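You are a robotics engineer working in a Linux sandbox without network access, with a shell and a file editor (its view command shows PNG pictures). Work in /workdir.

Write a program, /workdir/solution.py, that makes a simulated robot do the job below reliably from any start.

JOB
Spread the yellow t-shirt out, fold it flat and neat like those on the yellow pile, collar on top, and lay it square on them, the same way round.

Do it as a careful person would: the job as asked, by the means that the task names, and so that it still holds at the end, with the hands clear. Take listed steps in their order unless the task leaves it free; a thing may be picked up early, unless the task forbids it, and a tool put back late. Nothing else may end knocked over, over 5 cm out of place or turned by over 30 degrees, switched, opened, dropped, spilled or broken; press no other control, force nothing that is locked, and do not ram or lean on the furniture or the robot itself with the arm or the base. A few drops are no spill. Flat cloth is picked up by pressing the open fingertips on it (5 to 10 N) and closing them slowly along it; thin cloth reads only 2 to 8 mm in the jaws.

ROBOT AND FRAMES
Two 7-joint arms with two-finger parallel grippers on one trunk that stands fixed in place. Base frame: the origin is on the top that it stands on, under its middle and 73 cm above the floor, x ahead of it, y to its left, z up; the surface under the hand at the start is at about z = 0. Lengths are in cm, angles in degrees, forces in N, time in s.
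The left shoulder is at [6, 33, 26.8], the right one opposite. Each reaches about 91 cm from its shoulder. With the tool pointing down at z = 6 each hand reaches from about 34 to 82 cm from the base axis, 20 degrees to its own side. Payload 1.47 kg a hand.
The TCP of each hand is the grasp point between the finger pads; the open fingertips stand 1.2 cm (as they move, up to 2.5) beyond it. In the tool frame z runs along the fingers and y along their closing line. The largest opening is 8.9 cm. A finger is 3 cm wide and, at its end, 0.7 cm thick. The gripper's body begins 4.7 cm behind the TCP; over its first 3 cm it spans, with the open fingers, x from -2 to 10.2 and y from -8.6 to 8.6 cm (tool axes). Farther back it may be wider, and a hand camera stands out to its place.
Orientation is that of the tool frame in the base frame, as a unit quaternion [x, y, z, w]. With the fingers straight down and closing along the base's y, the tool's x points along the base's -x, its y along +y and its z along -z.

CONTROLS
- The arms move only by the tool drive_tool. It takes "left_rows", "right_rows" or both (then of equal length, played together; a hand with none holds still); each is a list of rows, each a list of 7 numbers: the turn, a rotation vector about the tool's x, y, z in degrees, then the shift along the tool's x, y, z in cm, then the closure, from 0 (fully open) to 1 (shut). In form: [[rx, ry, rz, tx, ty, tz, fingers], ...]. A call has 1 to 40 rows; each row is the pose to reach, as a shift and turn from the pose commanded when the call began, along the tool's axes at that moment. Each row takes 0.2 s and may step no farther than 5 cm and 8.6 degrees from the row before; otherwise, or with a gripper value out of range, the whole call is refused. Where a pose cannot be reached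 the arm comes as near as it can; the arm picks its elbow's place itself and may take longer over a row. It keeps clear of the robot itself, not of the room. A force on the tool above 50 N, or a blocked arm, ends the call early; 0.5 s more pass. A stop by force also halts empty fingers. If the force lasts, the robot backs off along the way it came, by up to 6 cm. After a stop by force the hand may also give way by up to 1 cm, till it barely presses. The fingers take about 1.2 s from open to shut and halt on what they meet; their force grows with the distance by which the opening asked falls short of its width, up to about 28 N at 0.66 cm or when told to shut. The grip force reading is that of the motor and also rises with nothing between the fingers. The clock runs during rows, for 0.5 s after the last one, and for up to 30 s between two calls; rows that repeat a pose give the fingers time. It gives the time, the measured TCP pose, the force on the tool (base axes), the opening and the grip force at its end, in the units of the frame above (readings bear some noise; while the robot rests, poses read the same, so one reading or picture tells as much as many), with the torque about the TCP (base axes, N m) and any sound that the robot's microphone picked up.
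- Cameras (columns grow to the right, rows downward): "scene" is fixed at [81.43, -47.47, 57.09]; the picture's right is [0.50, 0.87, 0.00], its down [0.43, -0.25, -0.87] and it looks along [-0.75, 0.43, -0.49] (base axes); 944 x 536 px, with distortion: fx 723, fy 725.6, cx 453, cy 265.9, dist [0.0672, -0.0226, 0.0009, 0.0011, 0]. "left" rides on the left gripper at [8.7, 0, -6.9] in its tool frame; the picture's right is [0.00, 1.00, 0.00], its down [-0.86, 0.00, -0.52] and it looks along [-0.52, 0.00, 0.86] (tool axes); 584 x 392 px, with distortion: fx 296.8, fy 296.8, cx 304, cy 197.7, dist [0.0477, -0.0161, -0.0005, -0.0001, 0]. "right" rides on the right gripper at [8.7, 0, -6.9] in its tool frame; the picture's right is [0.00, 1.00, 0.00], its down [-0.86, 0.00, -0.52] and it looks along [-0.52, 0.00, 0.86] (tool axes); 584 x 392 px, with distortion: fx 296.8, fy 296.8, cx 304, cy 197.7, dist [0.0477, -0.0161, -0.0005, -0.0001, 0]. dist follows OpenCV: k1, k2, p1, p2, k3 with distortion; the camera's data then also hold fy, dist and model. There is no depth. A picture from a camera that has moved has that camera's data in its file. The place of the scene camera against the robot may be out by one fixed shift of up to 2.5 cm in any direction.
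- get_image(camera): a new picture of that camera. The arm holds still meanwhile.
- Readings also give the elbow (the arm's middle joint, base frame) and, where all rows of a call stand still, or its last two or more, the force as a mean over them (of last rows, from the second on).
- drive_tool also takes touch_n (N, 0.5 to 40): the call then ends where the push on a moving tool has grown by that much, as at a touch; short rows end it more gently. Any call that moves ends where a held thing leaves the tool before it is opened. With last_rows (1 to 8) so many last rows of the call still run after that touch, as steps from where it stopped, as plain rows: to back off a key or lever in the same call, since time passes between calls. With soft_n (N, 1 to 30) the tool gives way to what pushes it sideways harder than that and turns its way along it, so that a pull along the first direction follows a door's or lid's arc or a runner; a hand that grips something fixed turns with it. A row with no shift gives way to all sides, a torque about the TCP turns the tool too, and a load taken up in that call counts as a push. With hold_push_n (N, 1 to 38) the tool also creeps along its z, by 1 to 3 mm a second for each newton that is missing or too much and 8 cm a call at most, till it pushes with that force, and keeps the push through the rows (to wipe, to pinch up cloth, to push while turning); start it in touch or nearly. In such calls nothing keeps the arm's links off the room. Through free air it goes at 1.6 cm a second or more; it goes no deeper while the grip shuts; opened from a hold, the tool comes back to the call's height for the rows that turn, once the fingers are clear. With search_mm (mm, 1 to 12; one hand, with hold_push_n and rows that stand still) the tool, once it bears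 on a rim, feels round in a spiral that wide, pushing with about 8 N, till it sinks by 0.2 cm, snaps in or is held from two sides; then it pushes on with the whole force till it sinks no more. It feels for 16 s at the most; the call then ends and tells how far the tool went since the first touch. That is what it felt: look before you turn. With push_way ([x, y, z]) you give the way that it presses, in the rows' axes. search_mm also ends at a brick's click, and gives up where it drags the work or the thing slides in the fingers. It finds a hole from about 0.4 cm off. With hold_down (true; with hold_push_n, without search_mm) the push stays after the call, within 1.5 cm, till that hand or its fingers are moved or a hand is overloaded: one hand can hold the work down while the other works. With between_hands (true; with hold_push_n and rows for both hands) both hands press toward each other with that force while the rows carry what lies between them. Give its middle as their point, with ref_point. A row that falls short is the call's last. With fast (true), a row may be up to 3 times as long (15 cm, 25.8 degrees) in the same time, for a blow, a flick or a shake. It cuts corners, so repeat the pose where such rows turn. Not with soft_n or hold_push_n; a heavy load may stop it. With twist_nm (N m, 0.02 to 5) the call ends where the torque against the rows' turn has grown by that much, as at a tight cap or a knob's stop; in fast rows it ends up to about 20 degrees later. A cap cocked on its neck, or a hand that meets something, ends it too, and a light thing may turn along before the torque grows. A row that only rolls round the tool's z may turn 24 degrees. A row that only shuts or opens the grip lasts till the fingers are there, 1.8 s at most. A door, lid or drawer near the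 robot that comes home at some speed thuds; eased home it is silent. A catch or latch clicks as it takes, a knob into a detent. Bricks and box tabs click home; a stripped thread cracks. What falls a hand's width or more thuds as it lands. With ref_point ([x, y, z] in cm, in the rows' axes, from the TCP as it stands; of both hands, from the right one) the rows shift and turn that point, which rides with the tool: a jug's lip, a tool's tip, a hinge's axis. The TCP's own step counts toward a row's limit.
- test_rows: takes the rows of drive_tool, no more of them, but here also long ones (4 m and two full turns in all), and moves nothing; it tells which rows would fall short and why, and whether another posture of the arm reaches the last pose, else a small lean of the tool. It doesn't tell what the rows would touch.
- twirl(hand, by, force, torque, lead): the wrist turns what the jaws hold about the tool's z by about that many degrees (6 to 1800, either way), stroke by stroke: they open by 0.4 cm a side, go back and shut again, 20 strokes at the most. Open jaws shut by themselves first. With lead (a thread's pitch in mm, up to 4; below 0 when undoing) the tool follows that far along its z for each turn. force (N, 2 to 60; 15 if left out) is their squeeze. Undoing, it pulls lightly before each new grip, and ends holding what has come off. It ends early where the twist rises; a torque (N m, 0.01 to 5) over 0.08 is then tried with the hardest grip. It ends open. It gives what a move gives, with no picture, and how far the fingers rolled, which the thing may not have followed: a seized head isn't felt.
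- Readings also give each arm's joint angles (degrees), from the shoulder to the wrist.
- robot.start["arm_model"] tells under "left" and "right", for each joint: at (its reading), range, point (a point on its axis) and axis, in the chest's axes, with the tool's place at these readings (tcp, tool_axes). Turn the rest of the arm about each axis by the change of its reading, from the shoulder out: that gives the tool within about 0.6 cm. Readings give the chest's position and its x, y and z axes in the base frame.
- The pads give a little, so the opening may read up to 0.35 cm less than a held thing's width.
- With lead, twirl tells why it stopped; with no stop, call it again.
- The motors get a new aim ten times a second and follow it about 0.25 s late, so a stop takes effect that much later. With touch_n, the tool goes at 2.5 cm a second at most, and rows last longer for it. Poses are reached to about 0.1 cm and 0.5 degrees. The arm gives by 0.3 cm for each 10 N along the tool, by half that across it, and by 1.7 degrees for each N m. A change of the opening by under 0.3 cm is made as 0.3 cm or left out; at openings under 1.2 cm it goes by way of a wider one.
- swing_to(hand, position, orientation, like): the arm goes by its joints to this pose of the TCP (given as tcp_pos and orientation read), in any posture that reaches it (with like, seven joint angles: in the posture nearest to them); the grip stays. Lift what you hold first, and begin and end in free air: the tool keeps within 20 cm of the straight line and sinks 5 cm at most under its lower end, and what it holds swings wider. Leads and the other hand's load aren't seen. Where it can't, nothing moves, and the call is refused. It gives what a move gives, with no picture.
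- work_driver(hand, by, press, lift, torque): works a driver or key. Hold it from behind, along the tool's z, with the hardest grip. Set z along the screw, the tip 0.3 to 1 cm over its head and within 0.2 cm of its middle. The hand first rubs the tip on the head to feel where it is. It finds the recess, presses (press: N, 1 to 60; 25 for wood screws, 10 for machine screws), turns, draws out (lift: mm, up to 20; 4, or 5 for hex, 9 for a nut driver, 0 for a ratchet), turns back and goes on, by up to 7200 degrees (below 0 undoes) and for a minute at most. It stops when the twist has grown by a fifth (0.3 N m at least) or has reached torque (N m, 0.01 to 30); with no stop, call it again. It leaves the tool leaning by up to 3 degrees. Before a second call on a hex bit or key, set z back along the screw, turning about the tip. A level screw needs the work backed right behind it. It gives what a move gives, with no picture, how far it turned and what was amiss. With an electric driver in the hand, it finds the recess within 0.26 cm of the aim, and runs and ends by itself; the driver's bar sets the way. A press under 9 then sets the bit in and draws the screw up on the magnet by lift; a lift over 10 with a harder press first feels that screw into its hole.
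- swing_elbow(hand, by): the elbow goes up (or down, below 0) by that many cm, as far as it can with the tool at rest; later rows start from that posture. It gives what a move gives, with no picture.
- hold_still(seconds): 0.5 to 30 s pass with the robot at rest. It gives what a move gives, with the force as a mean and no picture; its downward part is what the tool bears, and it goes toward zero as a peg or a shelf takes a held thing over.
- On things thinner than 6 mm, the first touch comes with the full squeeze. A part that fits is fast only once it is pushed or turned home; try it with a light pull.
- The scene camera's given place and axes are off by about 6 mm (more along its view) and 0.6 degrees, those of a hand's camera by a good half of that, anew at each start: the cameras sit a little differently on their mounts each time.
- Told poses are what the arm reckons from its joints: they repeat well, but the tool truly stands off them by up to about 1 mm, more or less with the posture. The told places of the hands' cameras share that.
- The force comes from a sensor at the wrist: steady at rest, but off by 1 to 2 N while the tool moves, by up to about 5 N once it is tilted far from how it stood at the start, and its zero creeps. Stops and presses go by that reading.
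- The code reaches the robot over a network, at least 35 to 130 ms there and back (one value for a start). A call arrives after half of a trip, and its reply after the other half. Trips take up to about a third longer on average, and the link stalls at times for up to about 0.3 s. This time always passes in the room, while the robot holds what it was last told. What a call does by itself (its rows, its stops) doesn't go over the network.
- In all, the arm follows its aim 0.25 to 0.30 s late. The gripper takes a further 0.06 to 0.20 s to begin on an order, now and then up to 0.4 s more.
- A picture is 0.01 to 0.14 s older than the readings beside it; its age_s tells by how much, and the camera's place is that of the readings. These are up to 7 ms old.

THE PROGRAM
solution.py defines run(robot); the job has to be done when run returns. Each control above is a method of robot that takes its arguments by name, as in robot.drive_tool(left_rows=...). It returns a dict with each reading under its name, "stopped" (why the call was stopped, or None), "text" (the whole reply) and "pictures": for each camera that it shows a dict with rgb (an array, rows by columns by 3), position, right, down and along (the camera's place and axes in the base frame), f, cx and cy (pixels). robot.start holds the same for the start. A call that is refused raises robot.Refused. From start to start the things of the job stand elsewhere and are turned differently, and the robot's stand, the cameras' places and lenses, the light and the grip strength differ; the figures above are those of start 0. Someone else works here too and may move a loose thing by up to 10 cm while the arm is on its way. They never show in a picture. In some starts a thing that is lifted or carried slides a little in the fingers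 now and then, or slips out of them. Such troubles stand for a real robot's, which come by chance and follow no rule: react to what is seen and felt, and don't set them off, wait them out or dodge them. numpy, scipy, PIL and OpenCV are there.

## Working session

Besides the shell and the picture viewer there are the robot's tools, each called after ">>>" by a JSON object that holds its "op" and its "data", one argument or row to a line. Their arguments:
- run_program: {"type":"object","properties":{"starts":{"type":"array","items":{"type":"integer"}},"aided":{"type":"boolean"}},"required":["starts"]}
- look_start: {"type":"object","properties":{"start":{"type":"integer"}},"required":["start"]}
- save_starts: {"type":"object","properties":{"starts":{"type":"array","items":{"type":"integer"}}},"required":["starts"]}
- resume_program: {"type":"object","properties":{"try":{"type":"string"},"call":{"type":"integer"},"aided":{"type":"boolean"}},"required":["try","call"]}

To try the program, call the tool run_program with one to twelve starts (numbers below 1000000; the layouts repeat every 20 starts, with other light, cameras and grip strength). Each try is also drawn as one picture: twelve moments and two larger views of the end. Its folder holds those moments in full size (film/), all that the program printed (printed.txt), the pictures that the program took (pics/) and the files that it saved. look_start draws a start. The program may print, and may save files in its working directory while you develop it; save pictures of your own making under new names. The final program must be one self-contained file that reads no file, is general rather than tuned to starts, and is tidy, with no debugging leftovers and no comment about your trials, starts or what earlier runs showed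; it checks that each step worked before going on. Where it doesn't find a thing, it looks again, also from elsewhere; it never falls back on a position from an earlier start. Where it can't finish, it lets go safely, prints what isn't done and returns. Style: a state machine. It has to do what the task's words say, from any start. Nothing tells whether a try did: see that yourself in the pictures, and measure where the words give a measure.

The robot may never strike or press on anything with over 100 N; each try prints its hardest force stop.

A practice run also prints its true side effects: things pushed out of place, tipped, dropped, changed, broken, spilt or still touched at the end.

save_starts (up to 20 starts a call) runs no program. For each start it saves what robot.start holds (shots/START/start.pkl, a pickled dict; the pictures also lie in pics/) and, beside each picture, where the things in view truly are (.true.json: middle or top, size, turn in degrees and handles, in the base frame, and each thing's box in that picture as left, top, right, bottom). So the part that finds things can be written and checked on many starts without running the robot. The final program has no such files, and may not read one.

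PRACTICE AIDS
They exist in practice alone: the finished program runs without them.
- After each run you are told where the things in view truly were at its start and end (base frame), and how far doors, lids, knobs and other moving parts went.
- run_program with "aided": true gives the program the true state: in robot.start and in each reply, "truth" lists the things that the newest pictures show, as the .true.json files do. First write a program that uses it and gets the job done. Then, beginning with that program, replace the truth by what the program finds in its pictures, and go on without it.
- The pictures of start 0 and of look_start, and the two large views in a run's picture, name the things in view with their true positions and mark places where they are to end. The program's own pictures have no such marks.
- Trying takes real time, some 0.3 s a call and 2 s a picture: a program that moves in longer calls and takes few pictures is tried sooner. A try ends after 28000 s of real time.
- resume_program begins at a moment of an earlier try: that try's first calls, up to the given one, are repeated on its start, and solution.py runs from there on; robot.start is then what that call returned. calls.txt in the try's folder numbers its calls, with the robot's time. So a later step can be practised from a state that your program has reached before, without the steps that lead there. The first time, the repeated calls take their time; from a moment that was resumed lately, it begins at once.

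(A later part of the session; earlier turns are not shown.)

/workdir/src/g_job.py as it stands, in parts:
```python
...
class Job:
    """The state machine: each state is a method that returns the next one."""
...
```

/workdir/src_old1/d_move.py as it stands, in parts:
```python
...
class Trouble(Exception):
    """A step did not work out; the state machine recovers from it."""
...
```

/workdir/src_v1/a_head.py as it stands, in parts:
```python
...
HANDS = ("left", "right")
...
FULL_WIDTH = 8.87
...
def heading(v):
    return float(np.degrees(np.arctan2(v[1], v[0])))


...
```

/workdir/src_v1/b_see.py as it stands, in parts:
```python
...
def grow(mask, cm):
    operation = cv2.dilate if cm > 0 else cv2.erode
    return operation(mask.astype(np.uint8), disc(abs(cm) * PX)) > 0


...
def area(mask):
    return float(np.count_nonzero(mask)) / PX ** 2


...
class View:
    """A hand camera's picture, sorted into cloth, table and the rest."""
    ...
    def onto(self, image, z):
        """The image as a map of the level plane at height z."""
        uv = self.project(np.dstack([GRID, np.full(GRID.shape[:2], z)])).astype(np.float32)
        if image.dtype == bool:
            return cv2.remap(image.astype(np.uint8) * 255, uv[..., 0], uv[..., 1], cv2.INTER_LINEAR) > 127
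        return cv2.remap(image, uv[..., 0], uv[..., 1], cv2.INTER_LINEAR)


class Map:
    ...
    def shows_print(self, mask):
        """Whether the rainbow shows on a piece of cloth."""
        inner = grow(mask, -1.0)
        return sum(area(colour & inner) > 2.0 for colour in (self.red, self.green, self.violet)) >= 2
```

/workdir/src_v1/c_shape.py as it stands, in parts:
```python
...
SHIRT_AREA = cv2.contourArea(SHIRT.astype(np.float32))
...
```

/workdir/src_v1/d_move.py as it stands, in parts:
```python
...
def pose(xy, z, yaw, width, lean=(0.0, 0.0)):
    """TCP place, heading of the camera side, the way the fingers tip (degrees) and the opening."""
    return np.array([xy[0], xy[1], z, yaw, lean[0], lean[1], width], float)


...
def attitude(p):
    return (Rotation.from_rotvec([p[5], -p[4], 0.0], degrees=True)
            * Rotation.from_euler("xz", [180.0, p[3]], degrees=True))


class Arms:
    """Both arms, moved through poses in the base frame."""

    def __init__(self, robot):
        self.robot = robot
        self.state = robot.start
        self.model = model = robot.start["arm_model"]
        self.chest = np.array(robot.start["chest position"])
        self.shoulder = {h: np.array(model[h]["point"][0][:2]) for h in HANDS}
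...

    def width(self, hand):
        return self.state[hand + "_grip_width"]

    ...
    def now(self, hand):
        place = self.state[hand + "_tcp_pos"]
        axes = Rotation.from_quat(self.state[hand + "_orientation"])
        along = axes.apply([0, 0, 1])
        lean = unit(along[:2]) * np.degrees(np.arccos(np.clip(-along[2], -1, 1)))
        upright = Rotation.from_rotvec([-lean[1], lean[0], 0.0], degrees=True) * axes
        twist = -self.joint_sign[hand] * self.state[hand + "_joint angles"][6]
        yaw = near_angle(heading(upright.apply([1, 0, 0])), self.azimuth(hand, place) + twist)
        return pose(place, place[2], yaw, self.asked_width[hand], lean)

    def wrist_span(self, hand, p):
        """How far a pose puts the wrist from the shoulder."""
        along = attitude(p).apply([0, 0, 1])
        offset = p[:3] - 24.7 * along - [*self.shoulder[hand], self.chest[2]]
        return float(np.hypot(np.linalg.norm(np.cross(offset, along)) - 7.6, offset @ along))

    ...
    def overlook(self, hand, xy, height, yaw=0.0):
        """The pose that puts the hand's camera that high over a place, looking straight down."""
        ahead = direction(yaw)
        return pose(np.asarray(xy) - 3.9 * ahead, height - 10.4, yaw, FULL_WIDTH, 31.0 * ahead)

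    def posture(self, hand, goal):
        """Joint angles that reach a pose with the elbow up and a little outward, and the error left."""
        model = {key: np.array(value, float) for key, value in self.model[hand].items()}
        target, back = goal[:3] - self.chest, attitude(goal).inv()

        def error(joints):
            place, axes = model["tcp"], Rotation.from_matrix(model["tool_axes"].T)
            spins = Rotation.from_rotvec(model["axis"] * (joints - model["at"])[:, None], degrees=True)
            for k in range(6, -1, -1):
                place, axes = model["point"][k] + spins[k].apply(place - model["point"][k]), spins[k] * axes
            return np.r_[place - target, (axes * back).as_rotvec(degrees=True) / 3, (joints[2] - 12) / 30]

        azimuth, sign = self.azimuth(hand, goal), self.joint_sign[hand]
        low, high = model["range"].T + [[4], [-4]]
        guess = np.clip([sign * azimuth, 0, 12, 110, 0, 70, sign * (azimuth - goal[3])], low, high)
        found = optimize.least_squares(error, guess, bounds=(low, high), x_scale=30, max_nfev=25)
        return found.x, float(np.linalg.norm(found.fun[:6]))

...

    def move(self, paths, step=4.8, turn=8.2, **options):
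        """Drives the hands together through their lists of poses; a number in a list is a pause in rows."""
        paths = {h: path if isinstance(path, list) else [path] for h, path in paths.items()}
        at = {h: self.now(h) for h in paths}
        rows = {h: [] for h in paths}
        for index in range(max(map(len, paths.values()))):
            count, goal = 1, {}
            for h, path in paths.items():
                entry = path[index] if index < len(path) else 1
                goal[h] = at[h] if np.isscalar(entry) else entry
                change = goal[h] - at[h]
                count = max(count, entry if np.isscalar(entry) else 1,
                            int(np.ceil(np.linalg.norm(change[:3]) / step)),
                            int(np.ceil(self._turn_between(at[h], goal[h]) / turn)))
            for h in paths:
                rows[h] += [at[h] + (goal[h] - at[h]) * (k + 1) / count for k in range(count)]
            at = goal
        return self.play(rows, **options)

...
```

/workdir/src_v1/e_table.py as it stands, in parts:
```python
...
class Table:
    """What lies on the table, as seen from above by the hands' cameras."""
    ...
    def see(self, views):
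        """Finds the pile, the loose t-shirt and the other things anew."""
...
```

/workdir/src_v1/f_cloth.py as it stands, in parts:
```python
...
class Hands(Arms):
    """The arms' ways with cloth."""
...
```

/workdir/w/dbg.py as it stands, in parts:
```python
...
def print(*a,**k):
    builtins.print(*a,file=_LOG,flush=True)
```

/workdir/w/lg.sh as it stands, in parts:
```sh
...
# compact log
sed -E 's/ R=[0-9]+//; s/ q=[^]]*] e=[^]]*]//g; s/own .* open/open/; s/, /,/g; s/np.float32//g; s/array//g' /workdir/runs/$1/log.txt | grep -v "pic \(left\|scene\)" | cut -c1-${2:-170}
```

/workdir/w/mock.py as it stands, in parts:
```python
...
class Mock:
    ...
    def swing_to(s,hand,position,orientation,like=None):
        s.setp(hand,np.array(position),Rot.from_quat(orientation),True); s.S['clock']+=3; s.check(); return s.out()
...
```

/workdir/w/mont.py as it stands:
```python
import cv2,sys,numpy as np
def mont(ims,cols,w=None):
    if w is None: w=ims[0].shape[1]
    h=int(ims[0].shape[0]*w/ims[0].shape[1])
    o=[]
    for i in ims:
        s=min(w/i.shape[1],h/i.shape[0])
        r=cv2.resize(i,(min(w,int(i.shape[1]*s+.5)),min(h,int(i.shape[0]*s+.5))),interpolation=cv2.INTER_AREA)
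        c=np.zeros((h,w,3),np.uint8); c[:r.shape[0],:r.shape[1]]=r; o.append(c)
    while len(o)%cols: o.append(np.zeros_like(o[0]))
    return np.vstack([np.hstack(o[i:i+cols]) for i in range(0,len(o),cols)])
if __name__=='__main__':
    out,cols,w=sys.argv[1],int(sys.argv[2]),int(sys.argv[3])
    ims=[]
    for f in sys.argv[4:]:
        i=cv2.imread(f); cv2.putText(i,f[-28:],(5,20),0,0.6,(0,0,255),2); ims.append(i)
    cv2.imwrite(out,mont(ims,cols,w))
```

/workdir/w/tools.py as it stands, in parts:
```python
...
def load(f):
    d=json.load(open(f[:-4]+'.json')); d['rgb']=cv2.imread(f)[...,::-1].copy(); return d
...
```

```bash
cd /workdir; python3 - <<'EOF'
import re,glob
for f in sorted(glob.glob('runs/021_start*/log.txt')):
    prev={'l':False,'r':False}; last=''
    for l in open(f):
        qs=re.findall(r'\|([lr]) (\[[^\]]*\]).*?q=(\[[^\]]*\])',l)
        for h,p,q in qs:
            q=eval(q); odd=abs(q[4])>70 or abs(q[2])>70 or q[5]<-10
            if odd and not prev[h]:
                a=[x for x in re.findall(r'\|([lr]) (\[[^\]]*\]).*?q=(\[[^\]]*\])',last)]
                print(f[9:-8],l.split('|')[0].strip()[:22],h,p,q,'<-',[x[1:] for x in a if x[0]==h],'other',[x[1] for x in qs if x[0]!=h])
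            prev[h]=odd
        if qs: last=l
EOF
grep -h "force on the tool passed" runs/021_start15/log.txt | sed -E 's/ R=[0-9]+//; s/, /,/g' | cut -c1-330;  grep -B3 "force on the tool passed" runs/021_start15/log.txt | sed -E 's/ R=[0-9]+//; s/, /,/g' | cut -c1-230 | head -3
```

```text
start0 #53 swing0 t=128.2 R=2 l [27.14, 26.01, 55.64] [27, -25, 4, 83, 166, -94, -153] <- [('[19.43, 3.67, 15.49]', '[37, -26, 28, 152, 15, 52, -19]')] other ['[29.04, -25.15, 15.53]']
start0 #80 swing0 t=191.1 R=2 l [27.05, 26.02, 55.6] [28, -25, 4, 83, 166, -94, -153] <- [('[18.47, 1.9, 15.47]', '[53, -22, 15, 151, 7, 50, -25]')] other ['[28.19, -27.5, 15.47]']
start0 #148 swing0 t=321.0 R= l [27.08, 26.04, 55.62] [29, -25, 3, 83, 166, -95, -152] <- [('[26.31, -10.49, 14.92]', '[59, 7, 6, 122, -1, 51, 58]')] other ['[56.84, -1.71, 14.87]']
start0 #180 swing0 t=402.8 R= l [27.16, 26.02, 55.62] [28, -25, 4, 83, 166, -95, -153] <- [('[40.9, 35.43, 17.65]', '[5, -20, -9, 146, -4, 54, 98]')] other ['[43.08, 21.51, 17.61]']
start1 #1 swing0 t=5.0 R=10 l [27.09, 26.01, 55.6] [26, -25, 4, 83, 166, -95, -153] <- [] other ['[45.36, -45.31, 26.22]']
start1 #54 swing0 t=134.6 R=2 l [27.18, 25.99, 55.59] [28, -25, 4, 83, 165, -95, -152] <- [('[17.04, -1.05, 15.46]', '[42, -18, 30, 146, 12, 50, -6]')] other ['[28.49, -29.4, 15.46]']
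start1 #65 swing0 t=161.0 R=2 l [27.1, 25.99, 55.62] [28, -25, 4, 83, 166, -95, -152] <- [('[29.15, 2.73, 14.79]', '[41, -11, 12, 142, 3, 48, 52]')] other ['[26.87, -26.43, 14.85]']
start1 #82 swing0 t=206.0 R=2 l [27.06, 25.95, 55.64] [28, -25, 4, 83, 166, -95, -153] <- [('[16.69, -3.76, 15.55]', '[38, -14, 35, 141, 10, 50, -14]')] other ['[30.2, -31.73, 15.47]']
start1 #104 swing0 t=267.9 R= l [27.1, 25.96, 55.6] [28, -25, 4, 83, 166, -94, -153] <- [('[14.45, -3.73, 15.44]', '[60, -12, 17, 143, 4, 50, -6]')] other ['[28.01, -31.62, 15.5]']
start1 #130 swing0 t=327.4 R= l [27.04, 25.96, 55.58] [29, -25, 4, 83, 166, -95, -152] <- [('[15.89, -2.75, 15.46]', '[62, -14, 13, 144, 4, 49, -13]')] other ['[27.68, -31.82, 15.53]']
start10 #1 swing0 t=5.1 R=11 l [27.11, 26.04, 55.62] [27, -25, 4, 83, 166, -94, -154] <- [] other ['[43.99, -37.28, 31.62]']
start10 #53 swing0 t=140.0 R=2 l [27.09, 25.98, 55.56] [28, -25, 4, 83, 166, -95, -152] <- [('[19.53, 1.67, 15.47]', '[41, -22, 25, 149, 12, 51, -15]')] other ['[28.88, -27.26, 15.44]']
start10 #80 swing0 t=211.6 R=2 l [27.19, 25.99, 55.57] [28, -25, 4, 83, 166, -95, -153] <- [('[19.71, 1.3, 15.5]', '[42, -20, 25, 148, 11, 51, -17]')] other ['[26.77, -24.52, 15.42]']
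start10 #96 swing0 t=265.2 R=2 l [27.18, 26.03, 55.6] [29, -25, 3, 83, 166, -95, -152] <- [('[18.32, 0.09, 15.48]', '[40, -20, 29, 147, 12, 51, 152]')] other ['[28.0, -29.71, 15.44]']
start10 #125 drive3 t=325.3 R= r [27.61, -32.61, 2.63] [49, -52, -76, 177, -78, 50, 140] <- [('[27.47, -32.64, 5.89]', '[44, -61, -65, 177, -66, 60, 135]')] other ['[18.84, -3.2, 2.64]']
start10 #133 swing0 t=347.6 R= l [27.12, 25.92, 55.58] [28, -25, 4, 83, 166, -94, -153] <- [('[18.38, -0.07, 15.46]', '[62, -17, 7, 147, 3, 50, -20]')] other ['[28.22, -29.66, 15.5]']
start10 #161 swing0 t=420.1 R= l [27.12, 25.94, 55.64] [28, -25, 4, 83, 166, -95, -153] <- [('[18.53, 0.13, 15.43]', '[38, -20, 30, 147, 13, 51, -29]')] other ['[28.31, -29.92, 15.47]']
start13 #1 swing0 t=5.5 R=10 l [27.08, 25.96, 55.55] [28, -25, 4, 83, 166, -94, -153] <- [] other ['[39.07, -41.94, 36.47]']
start13 #101 swing0 t=250.5 R= l [27.13, 26.01, 55.56] [28, -25, 4, 83, 166, -95, -153] <- [('[19.5, -3.28, 15.51]', '[40, -11, 29, 140, 7, 50, -8]')] other ['[29.01, -32.5, 15.48]']
start13 #112 swing0 t=277.8 R= l [27.12, 26.01, 55.58] [29, -25, 4, 83, 166, -95, -152] <- [('[27.95, -2.76, 14.86]', '[42, -4, 16, 135, 1, 48, 58]')] other ['[55.62, -28.52, 14.92]']
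start13 #123 swing0 t=304.4 R= l [27.04, 26.0, 55.55] [28, -25, 4, 83, 166, -95, -153] <- [('[26.22, -4.85, 14.89]', '[46, -2, 16, 133, 1, 49, 60]')] other ['[32.42, -33.26, 14.94]']
start13 #139 swing0 t=350.1 R= l [27.06, 25.97, 55.6] [28, -25, 4, 83, 166, -94, -153] <- [('[18.55, -4.65, 15.45]', '[66, -8, 6, 139, 1, 49, -17]')] other ['[28.13, -34.6, 15.42]']
start13 #149 swing0 t=374.1 R= l [27.09, 25.96, 55.64] [30, -25, 4, 83, 165, -95, -152] <- [('[29.06, -3.08, 14.88]', '[52, -2, 5, 133, 0, 49, 58]')] other ['[27.15, -8.04, 55.56]']
start13 #160 swing0 t=399.9 R= l [27.11, 26.01, 55.59] [28, -25, 4, 83, 166, -95, -153] <- [('[26.78, -4.99, 14.87]', '[48, -1, 14, 132, 0, 49, 59]')] other ['[32.86, -33.67, 14.89]']
start13 #176 swing0 t=433.1 R= l [16.55, -8.48, 15.4] [-6, -16, 81, 132, 15, 51, 170] <- [('[29.44, -6.88, 15.48]', '[66, 4, -7, 125, 1, 51, 163]')] other ['[45.55, -33.96, 15.5]']
start13 #196 swing0 t=481.7 R= l [27.08, 26.05, 55.6] [29, -25, 3, 83, 165, -95, -152] <- [('[26.61, -11.46, 14.94]', '[59, 9, 6, 119, -1, 52, 62]')] other ['[56.31, -0.74, 14.9]']
start14 #1 swing0 t=4.4 R=7 l [27.07, 26.04, 55.59] [28, -25, 4, 83, 166, -95, -152] <- [] other ['[34.01, -19.28, 34.03]']
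start15 #1 swing0 t=5.9 R=10 l [27.09, 25.99, 55.64] [26, -25, 4, 83, 167, -95, -154] <- [] other ['[37.13, -27.63, 34.96]']
start15 #140 swing0 t=307.0 R= l [27.06, 26.06, 55.61] [27, -25, 4, 83, 166, -95, -153] <- [('[43.26, 12.97, 15.44]', '[37, -3, -9, 134, -1, 50, 125]')] other ['[38.63, -18.42, 15.46]']
start15 #173 swing0 t=385.1 R= l [27.07, 25.99, 55.63] [28, -25, 4, 83, 165, -95, -153] <- [('[20.53, 5.66, 14.89]', '[46, -27, 16, 155, 9, 51, 59]')] other ['[48.59, 20.54, 14.81]']
start2 #56 swing0 t=140.4 R=2 l [27.12, 25.95, 55.63] [27, -25, 4, 83, 166, -95, -153] <- [('[19.68, 2.64, 15.52]', '[39, -24, 27, 150, 13, 52, -17]')] other ['[29.04, -26.2, 15.5]']
start2 #72 swing0 t=187.4 R=2 l [27.03, 25.99, 55.61] [28, -25, 4, 83, 166, -95, -152] <- [('[18.79, 1.05, 15.46]', '[39, -21, 28, 148, 13, 51, 150]')] other ['[28.22, -28.52, 15.5]']
start2 #89 swing0 t=239.0 R=2 l [27.11, 26.02, 55.62] [30, -25, 3, 83, 165, -95, -152] <- [('[18.46, 0.96, 15.45]', '[36, -22, 32, 148, 15, 51, -31]')] other ['[28.05, -28.88, 15.49]']
start2 #99 swing0 t=263.0 R=2 l [27.08, 25.93, 55.58] [28, -25, 4, 83, 166, -95, -153] <- [('[31.86, 4.36, 14.83]', '[33, -10, 14, 142, 3, 48, 49]')] other ['[27.1, -8.1, 55.56]']
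start2 #136 swing0 t=342.7 R= l [27.14, 26.0, 55.59] [28, -25, 4, 83, 166, -95, -153] <- [('[26.28, -10.42, 14.92]', '[55, 7, 10, 122, -1, 51, 58]')] other ['[56.75, -1.69, 14.84]']
start2 #168 swing0 t=425.6 R= l [27.07, 25.97, 55.59] [28, -25, 4, 83, 165, -95, -152] <- [('[36.43, 35.12, 17.64]', '[3, -30, -7, 153, -4, 56, 111]')] other ['[41.68, 22.24, 17.61]']
start3 #136 swing0 t=337.8 R= l [27.07, 25.93, 55.57] [28, -25, 4, 83, 166, -95, -153] <- [('[20.75, -3.35, 15.48]', '[38, -10, 30, 140, 7, 50, -10]')] other ['[30.08, -32.41, 15.48]']
start3 #189 swing0 t=474.4 R= l [27.08, 26.04, 55.64] [29, -25, 4, 83, 166, -95, -153] <- [('[15.92, -7.28, 15.47]', '[34, -6, 42, 135, 6, 50, 8]')] other ['[28.91, -34.2, 15.51]']
start3 #207 swing0 t=523.9 R= l [27.12, 26.04, 55.6] [30, -25, 3, 83, 165, -95, -152] <- [('[20.46, -2.79, 15.45]', '[36, -12, 32, 141, 8, 50, -13]')] other ['[27.87, -30.49, 15.45]']
start4 #1 swing0 t=5.4 R=11 l [27.09, 26.05, 55.6] [28, -25, 4, 83, 166, -95, -152] <- [] other ['[41.0, -38.89, 30.83]']
start4 #90 swing0 t=226.4 R=3 l [27.12, 26.01, 55.6] [29, -25, 4, 83, 166, -95, -153] <- [('[15.4, -9.75, 15.46]', '[50, -1, 28, 130, 0, 50, 17]')] other ['[30.65, -36.26, 15.5]']
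start4 #128 swing0 t=318.4 R= l [27.08, 26.01, 55.6] [28, -25, 4, 83, 166, -95, -152] <- [('[52.95, 17.16, 15.0]', '[6, 10, 13, 118, -3, 52, 111]')] other ['[53.06, -36.8, 15.06]']
start4 #146 swing0 t=370.5 R= l [27.11, 26.04, 55.59] [28, -25, 4, 83, 165, -95, -152] <- [('[15.28, -9.68, 15.46]', '[50, -1, 28, 131, 0, 50, 17]')] other ['[30.61, -35.93, 15.45]']
start4 #163 swing0 t=417.6 R= l [27.12, 26.01, 55.6] [28, -25, 4, 83, 166, -94, -153] <- [('[14.06, -11.36, 15.58]', '[44, 2, 36, 128, -2, 51, 5]')] other ['[29.48, -38.58, 15.43]']
start4 #182 swing0 t=468.1 R= l [27.11, 25.96, 55.56] [28, -25, 4, 83, 166, -95, -152] <- [('[36.07, 51.99, 37.18]', '[-50, -24, 13, 116, 5, 88, -18]')] other ['[45.96, -5.96, 16.59]']
start5 #1 swing0 t=5.2 R=9 l [27.07, 26.0, 55.57] [30, -25, 3, 83, 165, -95, -152] <- [] other ['[36.58, -46.31, 33.16]']
start5 #53 swing0 t=143.3 R=2 l [27.06, 26.0, 55.61] [29, -25, 3, 83, 165, -95, -152] <- [('[19.69, 0.6, 15.54]', '[44, -19, 22, 147, 9, 50, -12]')] other ['[28.87, -28.36, 15.4]']
start5 #81 swing0 t=209.2 R=2 l [27.11, 26.02, 55.61] [28, -25, 4, 83, 166, -95, -152] <- [('[18.55, -0.85, 15.46]', '[57, -16, 13, 146, 4, 50, -22]')] other ['[28.01, -30.63, 15.52]']
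start5 #102 swing0 t=249.9 R= l [27.07, 26.05, 55.61] [28, -25, 4, 83, 166, -95, -152] <- [('[31.78, -0.7, 14.81]', '[27, -3, 26, 134, 2, 49, 54]')] other ['[31.53, -29.96, 14.84]']
start5 #118 swing0 t=294.6 R= l [27.15, 26.0, 55.63] [28, -24, 4, 83, 166, -95, -153] <- [('[18.65, -1.09, 15.52]', '[61, -15, 8, 145, 3, 50, -21]')] other ['[28.04, -30.72, 15.42]']
start5 #139 swing0 t=337.5 R= l [27.08, 26.01, 55.63] [28, -25, 4, 83, 166, -95, -153] <- [('[31.36, -0.08, 14.89]', '[40, -4, 12, 135, 1, 48, 54]')] other ['[30.81, -29.35, 14.86]']
start5 #177 drive3 t=411.2 R= r [28.14, -32.43, 2.57] [48, -41, -70, 176, -71, 40, 139] <- [('[28.12, -32.37, 5.94]', '[-7, -37, 15, 181, 16, 33, 85]')] other ['[20.17, -1.91, 2.63]']
start5 #194 swing0 t=456.3 R= l [27.1, 25.98, 55.58] [28, -25, 4, 83, 166, -95, -153] <- [('[26.19, -10.35, 14.84]', '[60, 7, 5, 122, -1, 51, 58]')] other ['[56.81, -1.78, 14.92]']
start5 #227 swing0 t=538.1 R= l [27.13, 26.01, 55.57] [28, -25, 4, 83, 166, -94, -153] <- [('[40.98, 31.67, 17.69]', '[5, -20, -3, 146, -1, 54, 90]')] other ['[40.31, 17.65, 17.66]']
start6 #1 swing0 t=5.0 R=11 l [27.11, 25.99, 55.62] [28, -25, 4, 83, 166, -95, -153] <- [] other ['[44.4, -47.2, 30.94]']
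start6 #54 swing0 t=136.4 R=2 l [27.12, 26.0, 55.61] [28, -25, 4, 83, 166, -95, -153] <- [('[19.47, -1.35, 15.48]', '[39, -16, 29, 144, 10, 50, -12]')] other ['[28.91, -30.41, 15.46]']
start6 #71 swing0 t=182.8 R=2 l [27.09, 25.97, 55.65] [29, -25, 4, 83, 165, -95, -152] <- [('[18.43, -2.9, 15.5]', '[40, -13, 31, 142, 9, 50, -24]')] other ['[28.05, -32.28, 15.46]']
start6 #88 swing0 t=225.4 R=2 l [27.08, 25.98, 55.58] [28, -25, 4, 83, 166, -95, -153] <- [('[19.42, -0.96, 15.48]', '[41, -16, 27, 145, 10, 50, -14]')] other ['[26.91, -28.59, 15.51]']
start6 #105 swing0 t=271.0 R= l [27.1, 25.99, 55.64] [28, -25, 4, 83, 166, -95, -153] <- [('[18.48, -2.97, 15.54]', '[40, -13, 30, 142, 8, 50, -24]')] other ['[28.21, -32.76, 15.41]']
start6 #123 swing0 t=324.5 R= l [27.08, 25.97, 55.63] [28, -25, 4, 83, 166, -95, -153] <- [('[18.47, -2.78, 15.39]', '[37, -14, 34, 142, 10, 50, -25]')] other ['[28.26, -32.56, 15.4]']
start6 #159 swing0 t=404.9 R= l [27.08, 25.99, 55.58] [28, -25, 4, 83, 166, -94, -152] <- [('[26.05, -10.49, 14.87]', '[58, 7, 7, 122, -1, 51, 58]')] other ['[56.75, -1.65, 14.92]']
start6 #191 swing0 t=480.1 R= l [27.1, 25.96, 55.63] [28, -25, 4, 83, 165, -95, -152] <- [('[42.95, 28.2, 17.67]', '[10, -15, -2, 142, -1, 53, 87]')] other ['[40.27, 14.47, 17.62]']
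start8 #1 swing0 t=5.4 R=10 l [27.09, 26.0, 55.54] [27, -25, 5, 83, 166, -94, -153] <- [] other ['[43.93, -46.12, 33.44]']
start8 #53 swing0 t=134.6 R=2 l [27.11, 26.03, 55.57] [28, -25, 4, 83, 166, -95, -153] <- [('[21.6, -5.18, 15.5]', '[38, -6, 29, 136, 4, 50, -7]')] other ['[31.02, -34.51, 15.56]']
start8 #62 drive3 t=159.1 R=2 r [27.74, -34.92, 2.68] [43, -52, -76, 177, -78, 50, 140] <- [('[27.63, -34.91, 5.95]', '[39, -61, -65, 176, -66, 60, 135]')] other ['[21.33, -5.8, 2.68]']
start8 #70 swing0 t=181.4 R=2 l [27.12, 26.0, 55.57] [28, -25, 4, 83, 166, -95, -153] <- [('[20.77, -6.7, 15.37]', '[61, -3, 8, 134, 1, 50, -19]')] other ['[30.0, -36.83, 15.48]']
start8 #87 swing0 t=227.4 R=2 l [27.07, 25.98, 55.63] [28, -25, 4, 83, 166, -95, -153] <- [('[20.37, -6.87, 15.48]', '[71, -3, -1, 133, 0, 50, -18]')] other ['[30.27, -36.86, 15.39]']
start8 #103 swing0 t=273.6 R= l [27.09, 26.0, 55.59] [30, -25, 3, 83, 165, -95, -152] <- [('[20.65, -6.95, 15.53]', '[49, -3, 21, 133, 2, 50, -19]')] other ['[30.34, -36.74, 15.46]']
start8 #119 swing0 t=320.5 R= l [27.1, 25.97, 55.65] [28, -25, 4, 83, 166, -95, -153] <- [('[20.39, -7.01, 15.39]', '[62, -3, 9, 133, 1, 50, -18]')] other ['[30.22, -36.79, 15.53]']
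start8 #135 swing0 t=365.0 R= l [27.09, 26.05, 55.63] [28, -25, 4, 83, 166, -95, -153] <- [('[20.55, -6.87, 15.46]', '[51, -3, 18, 133, 2, 50, -19]')] other ['[30.09, -36.8, 15.45]']
start8 #151 swing0 t=410.6 R= l [27.1, 25.98, 55.58] [28, -25, 4, 83, 166, -95, -153] <- [('[20.21, -7.14, 15.4]', '[62, -3, 8, 133, 0, 50, -18]')] other ['[30.09, -36.81, 15.51]']
start8 #167 swing0 t=454.8 R= l [27.15, 26.0, 55.61] [28, -24, 4, 83, 166, -95, -153] <- [('[20.68, -6.88, 15.51]', '[62, -3, 8, 133, 1, 50, -19]')] other ['[30.26, -36.78, 15.47]']
start8 #201 swing0 t=538.8 R= l [27.05, 25.95, 55.63] [27, -25, 4, 83, 167, -95, -154] <- [('[43.53, 10.69, 14.56]', '[21, 0, 10, 132, 0, 48, -24]')] other ['[58.93, -33.05, 14.96]']
  #229 swing0 t=508.4 |l [65.39,37.91,49.85] F[0.2,1.4,-1.3] w0.0 q=[0,14,-7,62,4,82,-65] e=[18,34,54] |r [80.76,-10.53,43.74] F[5.1,-13.4,2.8] w4.01 q=[12,35,9,54,-7,46,66] e=[26,-28,48] stops so far: 1,the hardest at 50 N stopped (left hand): the force on the tool passed its limit at 50 N (the readings are from after the stop)
Setback: a move was cut short: out of reach
>> recover t=505
  #228 drive1 t=506.8 |l [64.93,40.81,49.28] F[-0.4,0.6,-0.1] w0.29 q=[-1,14,-8,63,2,83,-65] e=[18,34,54] |r [78.11,12.45,48.52] F[0.2,0.9,-0.7] w3.95 q=[29,54,12,28,-13,33,92] e=[29,-19,40]
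```

```bash
cd /workdir; cp -r src src_v2; python3 - <<'EOF'
import re
p='src/d_move.py'; s=open(p).read()
a=s.index('class Arms:'); b=s.index('    def width(self, hand)')
s=s[:a]+'''class Chain:
    """An arm's joints: where they put its links, and the posture for a pose."""

    LINK_RADII = (6.5, 6.5, 6.0, 5.0, 5.0, 4.5)
    HAND_BALLS = np.array([[8, 0, -7, 4.5], [0, 5, -5.5, 3.5], [0, -5, -5.5, 3.5], [0, 0, 0, 3.0]])

    def __init__(self, model, chest):
        self.rest, self.axis, self.limits, self.tool = (np.array(model[key], float) for key in ("at", "axis", "range", "tool_axes"))
        self.points = np.vstack([model["point"], model["tcp"]]) + chest
        self.points[4] -= self.axis[4] * (self.axis[4] @ (self.points[4] - self.points[3]))
        self.shoulder = self.points[1]
        self.sign = np.sign(self.axis[0, 2])

    def place(self, joints):
        """The points of the joints and the TCP, and the tool's axes as rows."""
        points, tool = self.points.copy(), self.tool
        spins = Rotation.from_rotvec(self.axis * (joints - self.rest)[:, None], degrees=True).as_matrix()
        for k in range(6, -1, -1):
            points[k + 1:] = points[k] + (points[k + 1:] - points[k]) @ spins[k].T
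            tool = tool @ spins[k].T
        return points, tool

    def balls(self, joints):
        """Balls, as rows of x, y, z and radius, that cover the arm."""
        points, tool = self.place(joints)
        ends = [*points[1:7], points[7] - 5 * tool[2]]
        links = [np.c_[np.linspace(a, b, 7), np.full(7, r)] for a, b, r in zip(ends, ends[1:], self.LINK_RADII)]
        return np.vstack([*links, np.c_[points[7] + self.HAND_BALLS[:, :3] @ tool, self.HAND_BALLS[:, 3]]])

    def posture(self, goal):
        """Joint angles that reach a pose with the elbow up and a little outward."""
        wanted = attitude(goal).as_matrix().T

        def error(joints):
            points, tool = self.place(joints)
            return np.r_[points[7] - goal[:3], 15 * (tool - wanted).ravel(), (joints[2] - 12) / 30]

        azimuth = heading(goal[:2] - self.shoulder[:2])
        low, high = self.limits.T + [[4], [-4]]
        guess = np.clip([self.sign * azimuth, 0, 12, 110, 0, 70, self.sign * (azimuth - goal[3])], low, high)
        return optimize.least_squares(error, guess, bounds=(low, high), x_scale=30, max_nfev=25).x


class Arms:
    """Both arms, moved through poses in the base frame."""

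    def __init__(self, robot):
        self.robot = robot
        self.state = robot.start
        self.chain = {h: Chain(robot.start["arm_model"][h], robot.start["chest position"]) for h in HANDS}
        self.shoulder = {h: self.chain[h].shoulder[:2] for h in HANDS}
        self.asked_width = {h: FULL_WIDTH if self.width(h) > 1.5 else 0.0 for h in HANDS}

    def joints(self, hand):
        return np.array(self.state[hand + "_joint angles"], float)

'''+s[b:]
s=s.replace('twist = -self.joint_sign[hand] * self.state[hand + "_joint angles"][6]','twist = -self.chain[hand].sign * self.joints(hand)[6]')
s=s.replace('[*self.shoulder[hand], self.chest[2]]','self.chain[hand].shoulder')
a=s.index('    def posture(self, hand, goal):'); b=s.index('    def move(self, paths')
s=s[:a]+'''    def gap(self, postures):
        """The room between the two arms at these joint angles."""
        a, b = (self.chain[h].balls(postures[h]) for h in HANDS)
        return float((np.linalg.norm(a[:, None, :3] - b[:, :3], axis=-1) - a[:, 3:] - b[:, 3]).min())

    def swing_gap(self, plan):
        """The least room between the arms while they go by their joints through a list of (hand, posture)."""
        at, least = {h: self.joints(h) for h in HANDS}, np.inf
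        for hand, posture in plan:
            for joints in np.linspace(at[hand], posture, 9)[1:]:
                at[hand] = joints
                least = min(least, self.gap(at))
        return least

    def swing(self, hand, goal, posture):
        self.state = self.robot.swing_to(hand=hand, position=goal[:3].tolist(),
                                         orientation=attitude(goal).as_quat().tolist(), like=posture.tolist())
        if self.state["stopped"]:
            raise Trouble("a swing was cut short: " + str(self.state["stopped"]))

'''+s[b:]
open(p,'w').write(s)
EOF
cat > w/cal.py <<'EOF'
from tools import *
import re,types,time
st=pickle.load(open('/workdir/shots/0/start.pkl','rb')); R=types.SimpleNamespace(start=st); A=Hands(R)
for l,r in (([36,25,12,97,-6,59,49],[22,-6,10,99,-11,81,64]),([47,40,12,72,-8,68,73],[41,-21,12,98,-21,88,59]),([40,22,13,102,-6,58,62],[23,-1,14,91,-13,86,52]),([41,-18,13,101,138,-69,-131],[47,-31,14,98,-20,95,55]),([19,59,66,70,-52,82,92],[40,-24,8,104,-18,83,56])):
    print('bad',round(A.gap({'left':np.array(l),'right':np.array(r)}),1))
out=[]
for f in sorted(glob.glob('/workdir/runs/021_start*/log.txt')):
    state='';prev=None
    for l in open(f):
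        if l.startswith('>>'): state=l.split()[1]
        qs=re.findall(r'q=(\[[^\]]*\])',l)
        if len(qs)==2:
            q={h:np.array(eval(x),float) for h,x in zip(HANDS,qs)}; g=A.gap(q); gs=g
            if 'swing' in l and prev: gs=min(A.gap({h:prev[h]+(q[h]-prev[h])*u for h in HANDS}) for u in np.linspace(0,1,9))
            out.append((round(min(g,gs),1),round(g,1),f[22:-8],l.split()[0],l.split()[1],state,'STOP' if 'stopped' in l or 'leant' in l else '')); prev=q
out.sort()
seen={}
for o in out:
    k=(o[4][:5],o[5]); seen[k]=seen.get(k,0)+1
    if seen[k]<=3 and o[0]<9: print(o)
for xy in ((31,26),(33,16),(33,14),(36,20)):
    t=time.time(); p=A.overlook('left',xy,66); q=A.chain['left'].posture(p); print(xy,q,A.chain['left'].place(q)[0][[5,7]],time.time()-t,[round(A.gap({'left':q,'right':A.chain['right'].posture(A.overlook('right',(31,y),66))}),1) for y in (-8,-12)])
EOF
cd w; python3 cal.py
```

```text
bad 0.4
bad -1.2
bad 2.5
bad 4.6
bad 1.5
(-7.9, 33.2, 't13', '#196', 'swing0', 'inspect_strip', '')
(-7.7, 18.4, 't15', '#173', 'swing0', 'inspect_strip', '')
(-7.1, 33.3, 't6', '#159', 'swing0', 'inspect_strip', '')
(-5.7, 3.5, 't10', '#68', 'swing0', 'take_edge', '')
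(-4.7, 4.3, 't6', '#59', 'swing0', 'take_edge', '')
(-4.2, 8.6, 't4', '#151', 'swing0', 'take_edge', '')
(-2.9, 24.6, 't14', '#98', 'swing0', 'inspect_spread', '')
(-2.5, 3.3, 't1', '#214', 'swing0', 'take_free_corner', '')
(-2.3, 19.9, 't13', '#47', 'swing0', 'inspect_spread', '')
(-2.2, 4.7, 't6', '#180', 'swing0', 'stack', '')
(-2.0, 3.9, 't0', '#169', 'swing0', 'stack', '')
(-1.8, 4.1, 't2', '#157', 'swing0', 'stack', '')
(-1.5, 4.6, 't4', '#133', 'swing0', 'take_free_corner', '')
(-1.2, -1.2, 't13', '#44', 'swing0', 'take_free_corner', 'STOP')
(-0.3, -0.3, 't3', '#200', 'drive1', 'take_edge', '')
(-0.2, 12.7, 't2', '#168', 'swing0', 'inspect_pile', '')
(0.2, 0.2, 't3', '#199', 'drive2', 'take_edge', '')
(0.3, 3.5, 't2', '#142', 'swing0', 'fold_in_half', '')
(0.4, 0.4, 't3', '#197', 'drive2', 'take_edge', '')
(0.4, 3.7, 't5', '#200', 'swing0', 'fold_in_half', '')
(0.8, 4.2, 't13', '#202', 'swing0', 'fold_in_half', '')
(1.3, 1.3, 't3', '#81', 'drive3', 'take_free_corner', 'STOP')
(1.4, 1.4, 't3', '#201', 'drive16', 'lay_out', '')
(1.5, 1.5, 't13', '#45', 'drive5', 'take_free_corner', 'STOP')
(1.5, 1.5, 't13', '#46', 'drive1', 'recover', '')
(1.5, 1.5, 't3', '#82', 'drive1', 'recover', 'STOP')
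(1.9, 1.9, 't14', '#96', 'drive4', 'take_free_corner', 'STOP')
(1.9, 1.9, 't14', '#97', 'drive1', 'recover', '')
(1.9, 45.1, 't4', '#163', 'swing0', 'inspect_spread', '')
(2.2, 12.7, 't0', '#180', 'swing0', 'inspect_pile', '')
(2.3, 9.3, 't5', '#59', 'swing0', 'smooth', '')
(2.6, 2.6, 't2', '#159', 'drive2', 'stack', '')
(2.6, 2.6, 't6', '#184', 'drive1', 'stack', '')
(2.7, 2.7, 't2', '#162', 'drive13', 'stack', '')
(2.8, 2.8, 't6', '#85', 'drive1', 'lay_out', '')
(2.8, 12.5, 't3', '#142', 'swing0', 'draw_out', '')
(3.0, 10.1, 't13', '#154', 'swing0', 'smooth', '')
(3.1, 3.1, 't2', '#150', 'drive2', 'fold_in_half', '')
(3.1, 11.6, 't13', '#117', 'swing0', 'smooth', '')
(3.1, 35.6, 't2', '#151', 'swing0', 'inspect_packet', '')
(3.2, 3.2, 't6', '#84', 'drive25', 'lay_out', '')
(3.5, 3.5, 't13', '#204', 'drive2', 'fold_in_half', '')
(3.5, 3.5, 't2', '#143', 'drive1', 'fold_in_half', '')
(3.5, 35.2, 't6', '#174', 'swing0', 'inspect_packet', '')
(3.6, 13.7, 't5', '#227', 'swing0', 'give_up', '')
(3.7, 16.6, 't6', '#191', 'swing0', 'inspect_pile', '')
(3.9, 3.9, 't5', '#226', 'drive1', 'give_up', '')
(4.1, 35.3, 't5', '#209', 'swing0', 'inspect_packet', '')
(4.9, 19.6, 't5', '#157', 'swing0', 'fold_sides', '')
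(5.2, 21.1, 't13', '#166', 'swing0', 'fold_sides', '')
(5.4, 21.0, 't6', '#129', 'swing0', 'fold_sides', '')
(6.1, 6.1, 't10', '#184', 'drive3', 'inspect_spread', '')
(6.3, 6.3, 't10', '#196', 'drive3', 'inspect_spread', '')
(6.4, 6.4, 't10', '#207', 'drive1', 'give_up', '')
(6.8, 10.2, 't13', '#190', 'swing0', 'turn_strip', '')
(6.8, 14.3, 't5', '#189', 'swing0', 'turn_strip', '')
(7.0, 7.0, 't10', '#172', 'drive3', 'inspect_spread', '')
(7.0, 7.0, 't10', '#208', 'drive3', 'give_up', '')
(7.0, 44.7, 't10', '#209', 'swing0', 'give_up', '')
(7.1, 14.2, 't0', '#143', 'swing0', 'turn_strip', '')
(7.2, 17.1, 't5', '#228', 'swing0', 'give_up', '')
(31, 26) [-26.8 -60.5  11.9 110.7  19.7  98.   -9.8] [[ 8.  24.7 72.9]
 [27.1 26.  55.6]] 0.06468963623046875 [17.0, 21.0]
(33, 16) [ 28.9 -42.5  12.  105.9 -11.1  91.5  36.8] [[11.2 20.6 73.6]
 [29.1 16.  55.6]] 0.026797771453857422 [7.1, 11.1]
(33, 14) [ 34.2 -39.4  12.  104.1 -13.8  92.   41.8] [[11.5 19.1 73.8]
 [29.1 14.  55.6]] 0.02520132064819336 [5.2, 9.1]
(36, 20) [ 12.  -45.   12.  107.8  -3.1  87.7  22.1] [[13.4 22.9 73.1]
 [32.1 20.  55.6]] 0.03823733329772949 [11.7, 15.6]
```

```bash
cd /workdir; cat > w/rp.py <<'EOF'
from tools import *
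import re,types
def surveys(run,s):
    """(state, left view, right view, truth line) for each survey of a run"""
    d=f'/workdir/runs/{run}_start{s}'; fs={h:sorted(glob.glob(d+f'/pics/*_{h}.png'))[1:] for h in HANDS}; k={h:-1 for h in HANDS}; last={}; state=''; w={}
    for l in open(d+'/log.txt'):
        if l.startswith('>>'): state=l.split()[1]
        ws=re.findall(r' w([0-9.]+) q',l)
        if ws: w=dict(zip(HANDS,map(float,ws)))
        m=re.search(r' pic (left|right)',l)
        if m:
            h=m[1]; k[h]+=1; f=fs[h][k[h]]; p=load(f); last[h]=(p,f)
            if h=='right' and p['position'][2]>56 and 'left' in last: yield state,[View(last[x][0],w[x]) for x in HANDS],os.path.basename(f)[:3],l
def job_for(s):
    st=pickle.load(open(f'/workdir/shots/{int(s)%20}/start.pkl','rb')); return Job(types.SimpleNamespace(start=st))
EOF
cat > w/pr.py <<'EOF'
from rp import *
from multiprocessing import Pool
def f(s):
    T=Table([(6,33),(6,-33),(0,0)]); out=[]
    for state,vs,n,l in surveys('021',s):
        if state!='inspect_spread': continue
        try: T.see(vs)
        except Trouble: continue
        if area(T.shirt)<.72*SHIRT_AREA: continue
        inner=grow(T.shirt,-1.0); r=[]
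        for v in vs:
            sm=cv2.GaussianBlur(v.rgb,(0,0),0.8).astype(np.float32); R,G,B=[v.onto(np.ascontiguousarray(sm[...,i]),0.5) for i in range(3)]; ok=inner&v.onto(v.clear,0.5)
            r.append([round(area(ok&m)) for m in (v.onto(v.red,.5),v.onto(v.green,.5),v.onto(v.violet,.5),(B-G>4),(R-G>12)&(R-G>0.35*(R-B)),(G-R>5))])
        out.append(f'{s}:{n} {int(T.map.shows_print(T.shirt))} {r[0]} {r[1]}'.replace(', ',','))
    return ' | '.join(out)
for o in Pool(6).map(f,[0,1,2,6,10,14,4,5]): print(o)
EOF
cd w; nproc; time python3 pr.py
```

```text
2
0:075 0 [0,0,0,0,0,0] [0,0,0,0,0,0] | 0:087 0 [0,0,0,0,0,0] [0,0,0,0,0,0] | 0:108 0 [0,0,0,0,0,0] [0,0,0,0,0,0] | 0:119 0 [0,0,0,0,0,0] [0,0,0,0,0,0] | 0:130 0 [0,0,0,0,0,0] [0,0,0,0,0,0] | 0:144 0 [0,0,0,0,0,0] [0,0,0,0,0,0]
1:077 0 [0,2,0,1,0,8] [0,0,0,0,0,0] | 1:091 0 [0,0,0,0,0,4] [0,0,0,0,0,1] | 1:111 1 [0,24,15,17,17,44] [0,5,16,17,17,12] | 1:118 1 [0,22,15,17,17,41] [0,0,14,17,11,3] | 1:137 0 [0,19,15,18,16,34] [0,1,16,17,12,3] | 1:148 1 [0,21,15,17,16,37] [0,0,12,17,9,0] | 1:166 1 [0,24,15,17,17,43] [0,5,16,18,17,12] | 1:173 1 [0,23,15,17,17,43] [1,14,16,17,29,18] | 1:180 0 [0,23,15,17,17,39] [0,0,15,17,12,2] | 1:190 1 [0,23,15,16,15,41] [0,0,14,16,11,1]
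2:078 1 [12,14,15,16,40,18] [22,10,14,14,59,11] | 2:098 1 [13,18,15,17,43,27] [21,9,12,13,57,12] | 2:118 0 [0,1,0,2,0,9] [0,0,0,0,0,0] | 2:130 0 [0,3,0,0,0,7] [0,0,0,0,0,0]
6:077 1 [6,9,15,16,36,12] [14,2,13,15,54,4] | 6:098 1 [7,4,1,3,29,5] [12,4,3,4,42,5] | 6:118 1 [7,9,15,16,44,12] [11,3,13,15,52,6] | 6:137 1 [6,7,12,14,38,10] [10,2,13,15,55,4] | 6:158 0 [0,0,0,0,0,0] [0,0,0,0,0,0]
10:076 0 [0,0,0,0,0,0] [0,0,0,0,0,0] | 10:088 0 [0,0,0,0,0,0] [0,0,0,0,0,0] | 10:109 0 [0,0,0,0,0,0] [0,0,0,0,0,0] | 10:128 0 [0,0,0,0,0,0] [0,0,0,0,0,0] | 10:139 0 [0,0,0,0,0,0] [0,0,0,0,0,0] | 10:150 0 [0,0,0,0,0,0] [0,0,0,0,0,0] | 10:169 0 [0,0,0,0,0,0] [0,0,0,0,0,0] | 10:180 0 [0,0,0,0,0,0] [0,0,0,0,0,0] | 10:200 1 [10,12,11,12,38,15] [0,4,6,8,6,8] | 10:213 1 [10,12,11,12,37,14] [0,10,7,8,9,13] | 10:226 1 [10,12,11,12,37,15] [0,12,6,8,16,14] | 10:239 1 [8,13,11,13,34,15] [0,9,6,8,8,13]
14:191 0 [0,0,0,0,0,1] [0,0,0,0,0,1]
4:186 1 [20,7,12,13,52,8] [18,10,13,14,51,13] | 4:205 1 [4,16,14,16,37,18] [16,15,14,16,53,19]
5:076 0 [0,2,0,0,0,198] [0,0,0,0,0,0] | 5:089 0 [0,1,0,0,0,254] [0,0,0,0,0,0] | 5:109 0 [0,4,0,0,0,332] [0,0,0,0,0,0] | 5:120 0 [0,0,0,0,0,317] [0,0,0,0,0,0] | 5:133 0 [0,22,0,0,0,409] [0,0,0,0,0,0] | 5:151 0 [0,4,0,0,0,357] [0,0,0,0,0,0] | 5:162 0 [0,3,0,0,0,329] [0,0,0,0,0,0] | 5:176 0 [0,6,0,0,0,377] [0,0,0,0,0,0] | 5:189 0 [0,3,0,0,0,394] [0,0,0,0,0,0]
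real	2m36.294s
user	4m2.904s
sys	0m47.691s
```

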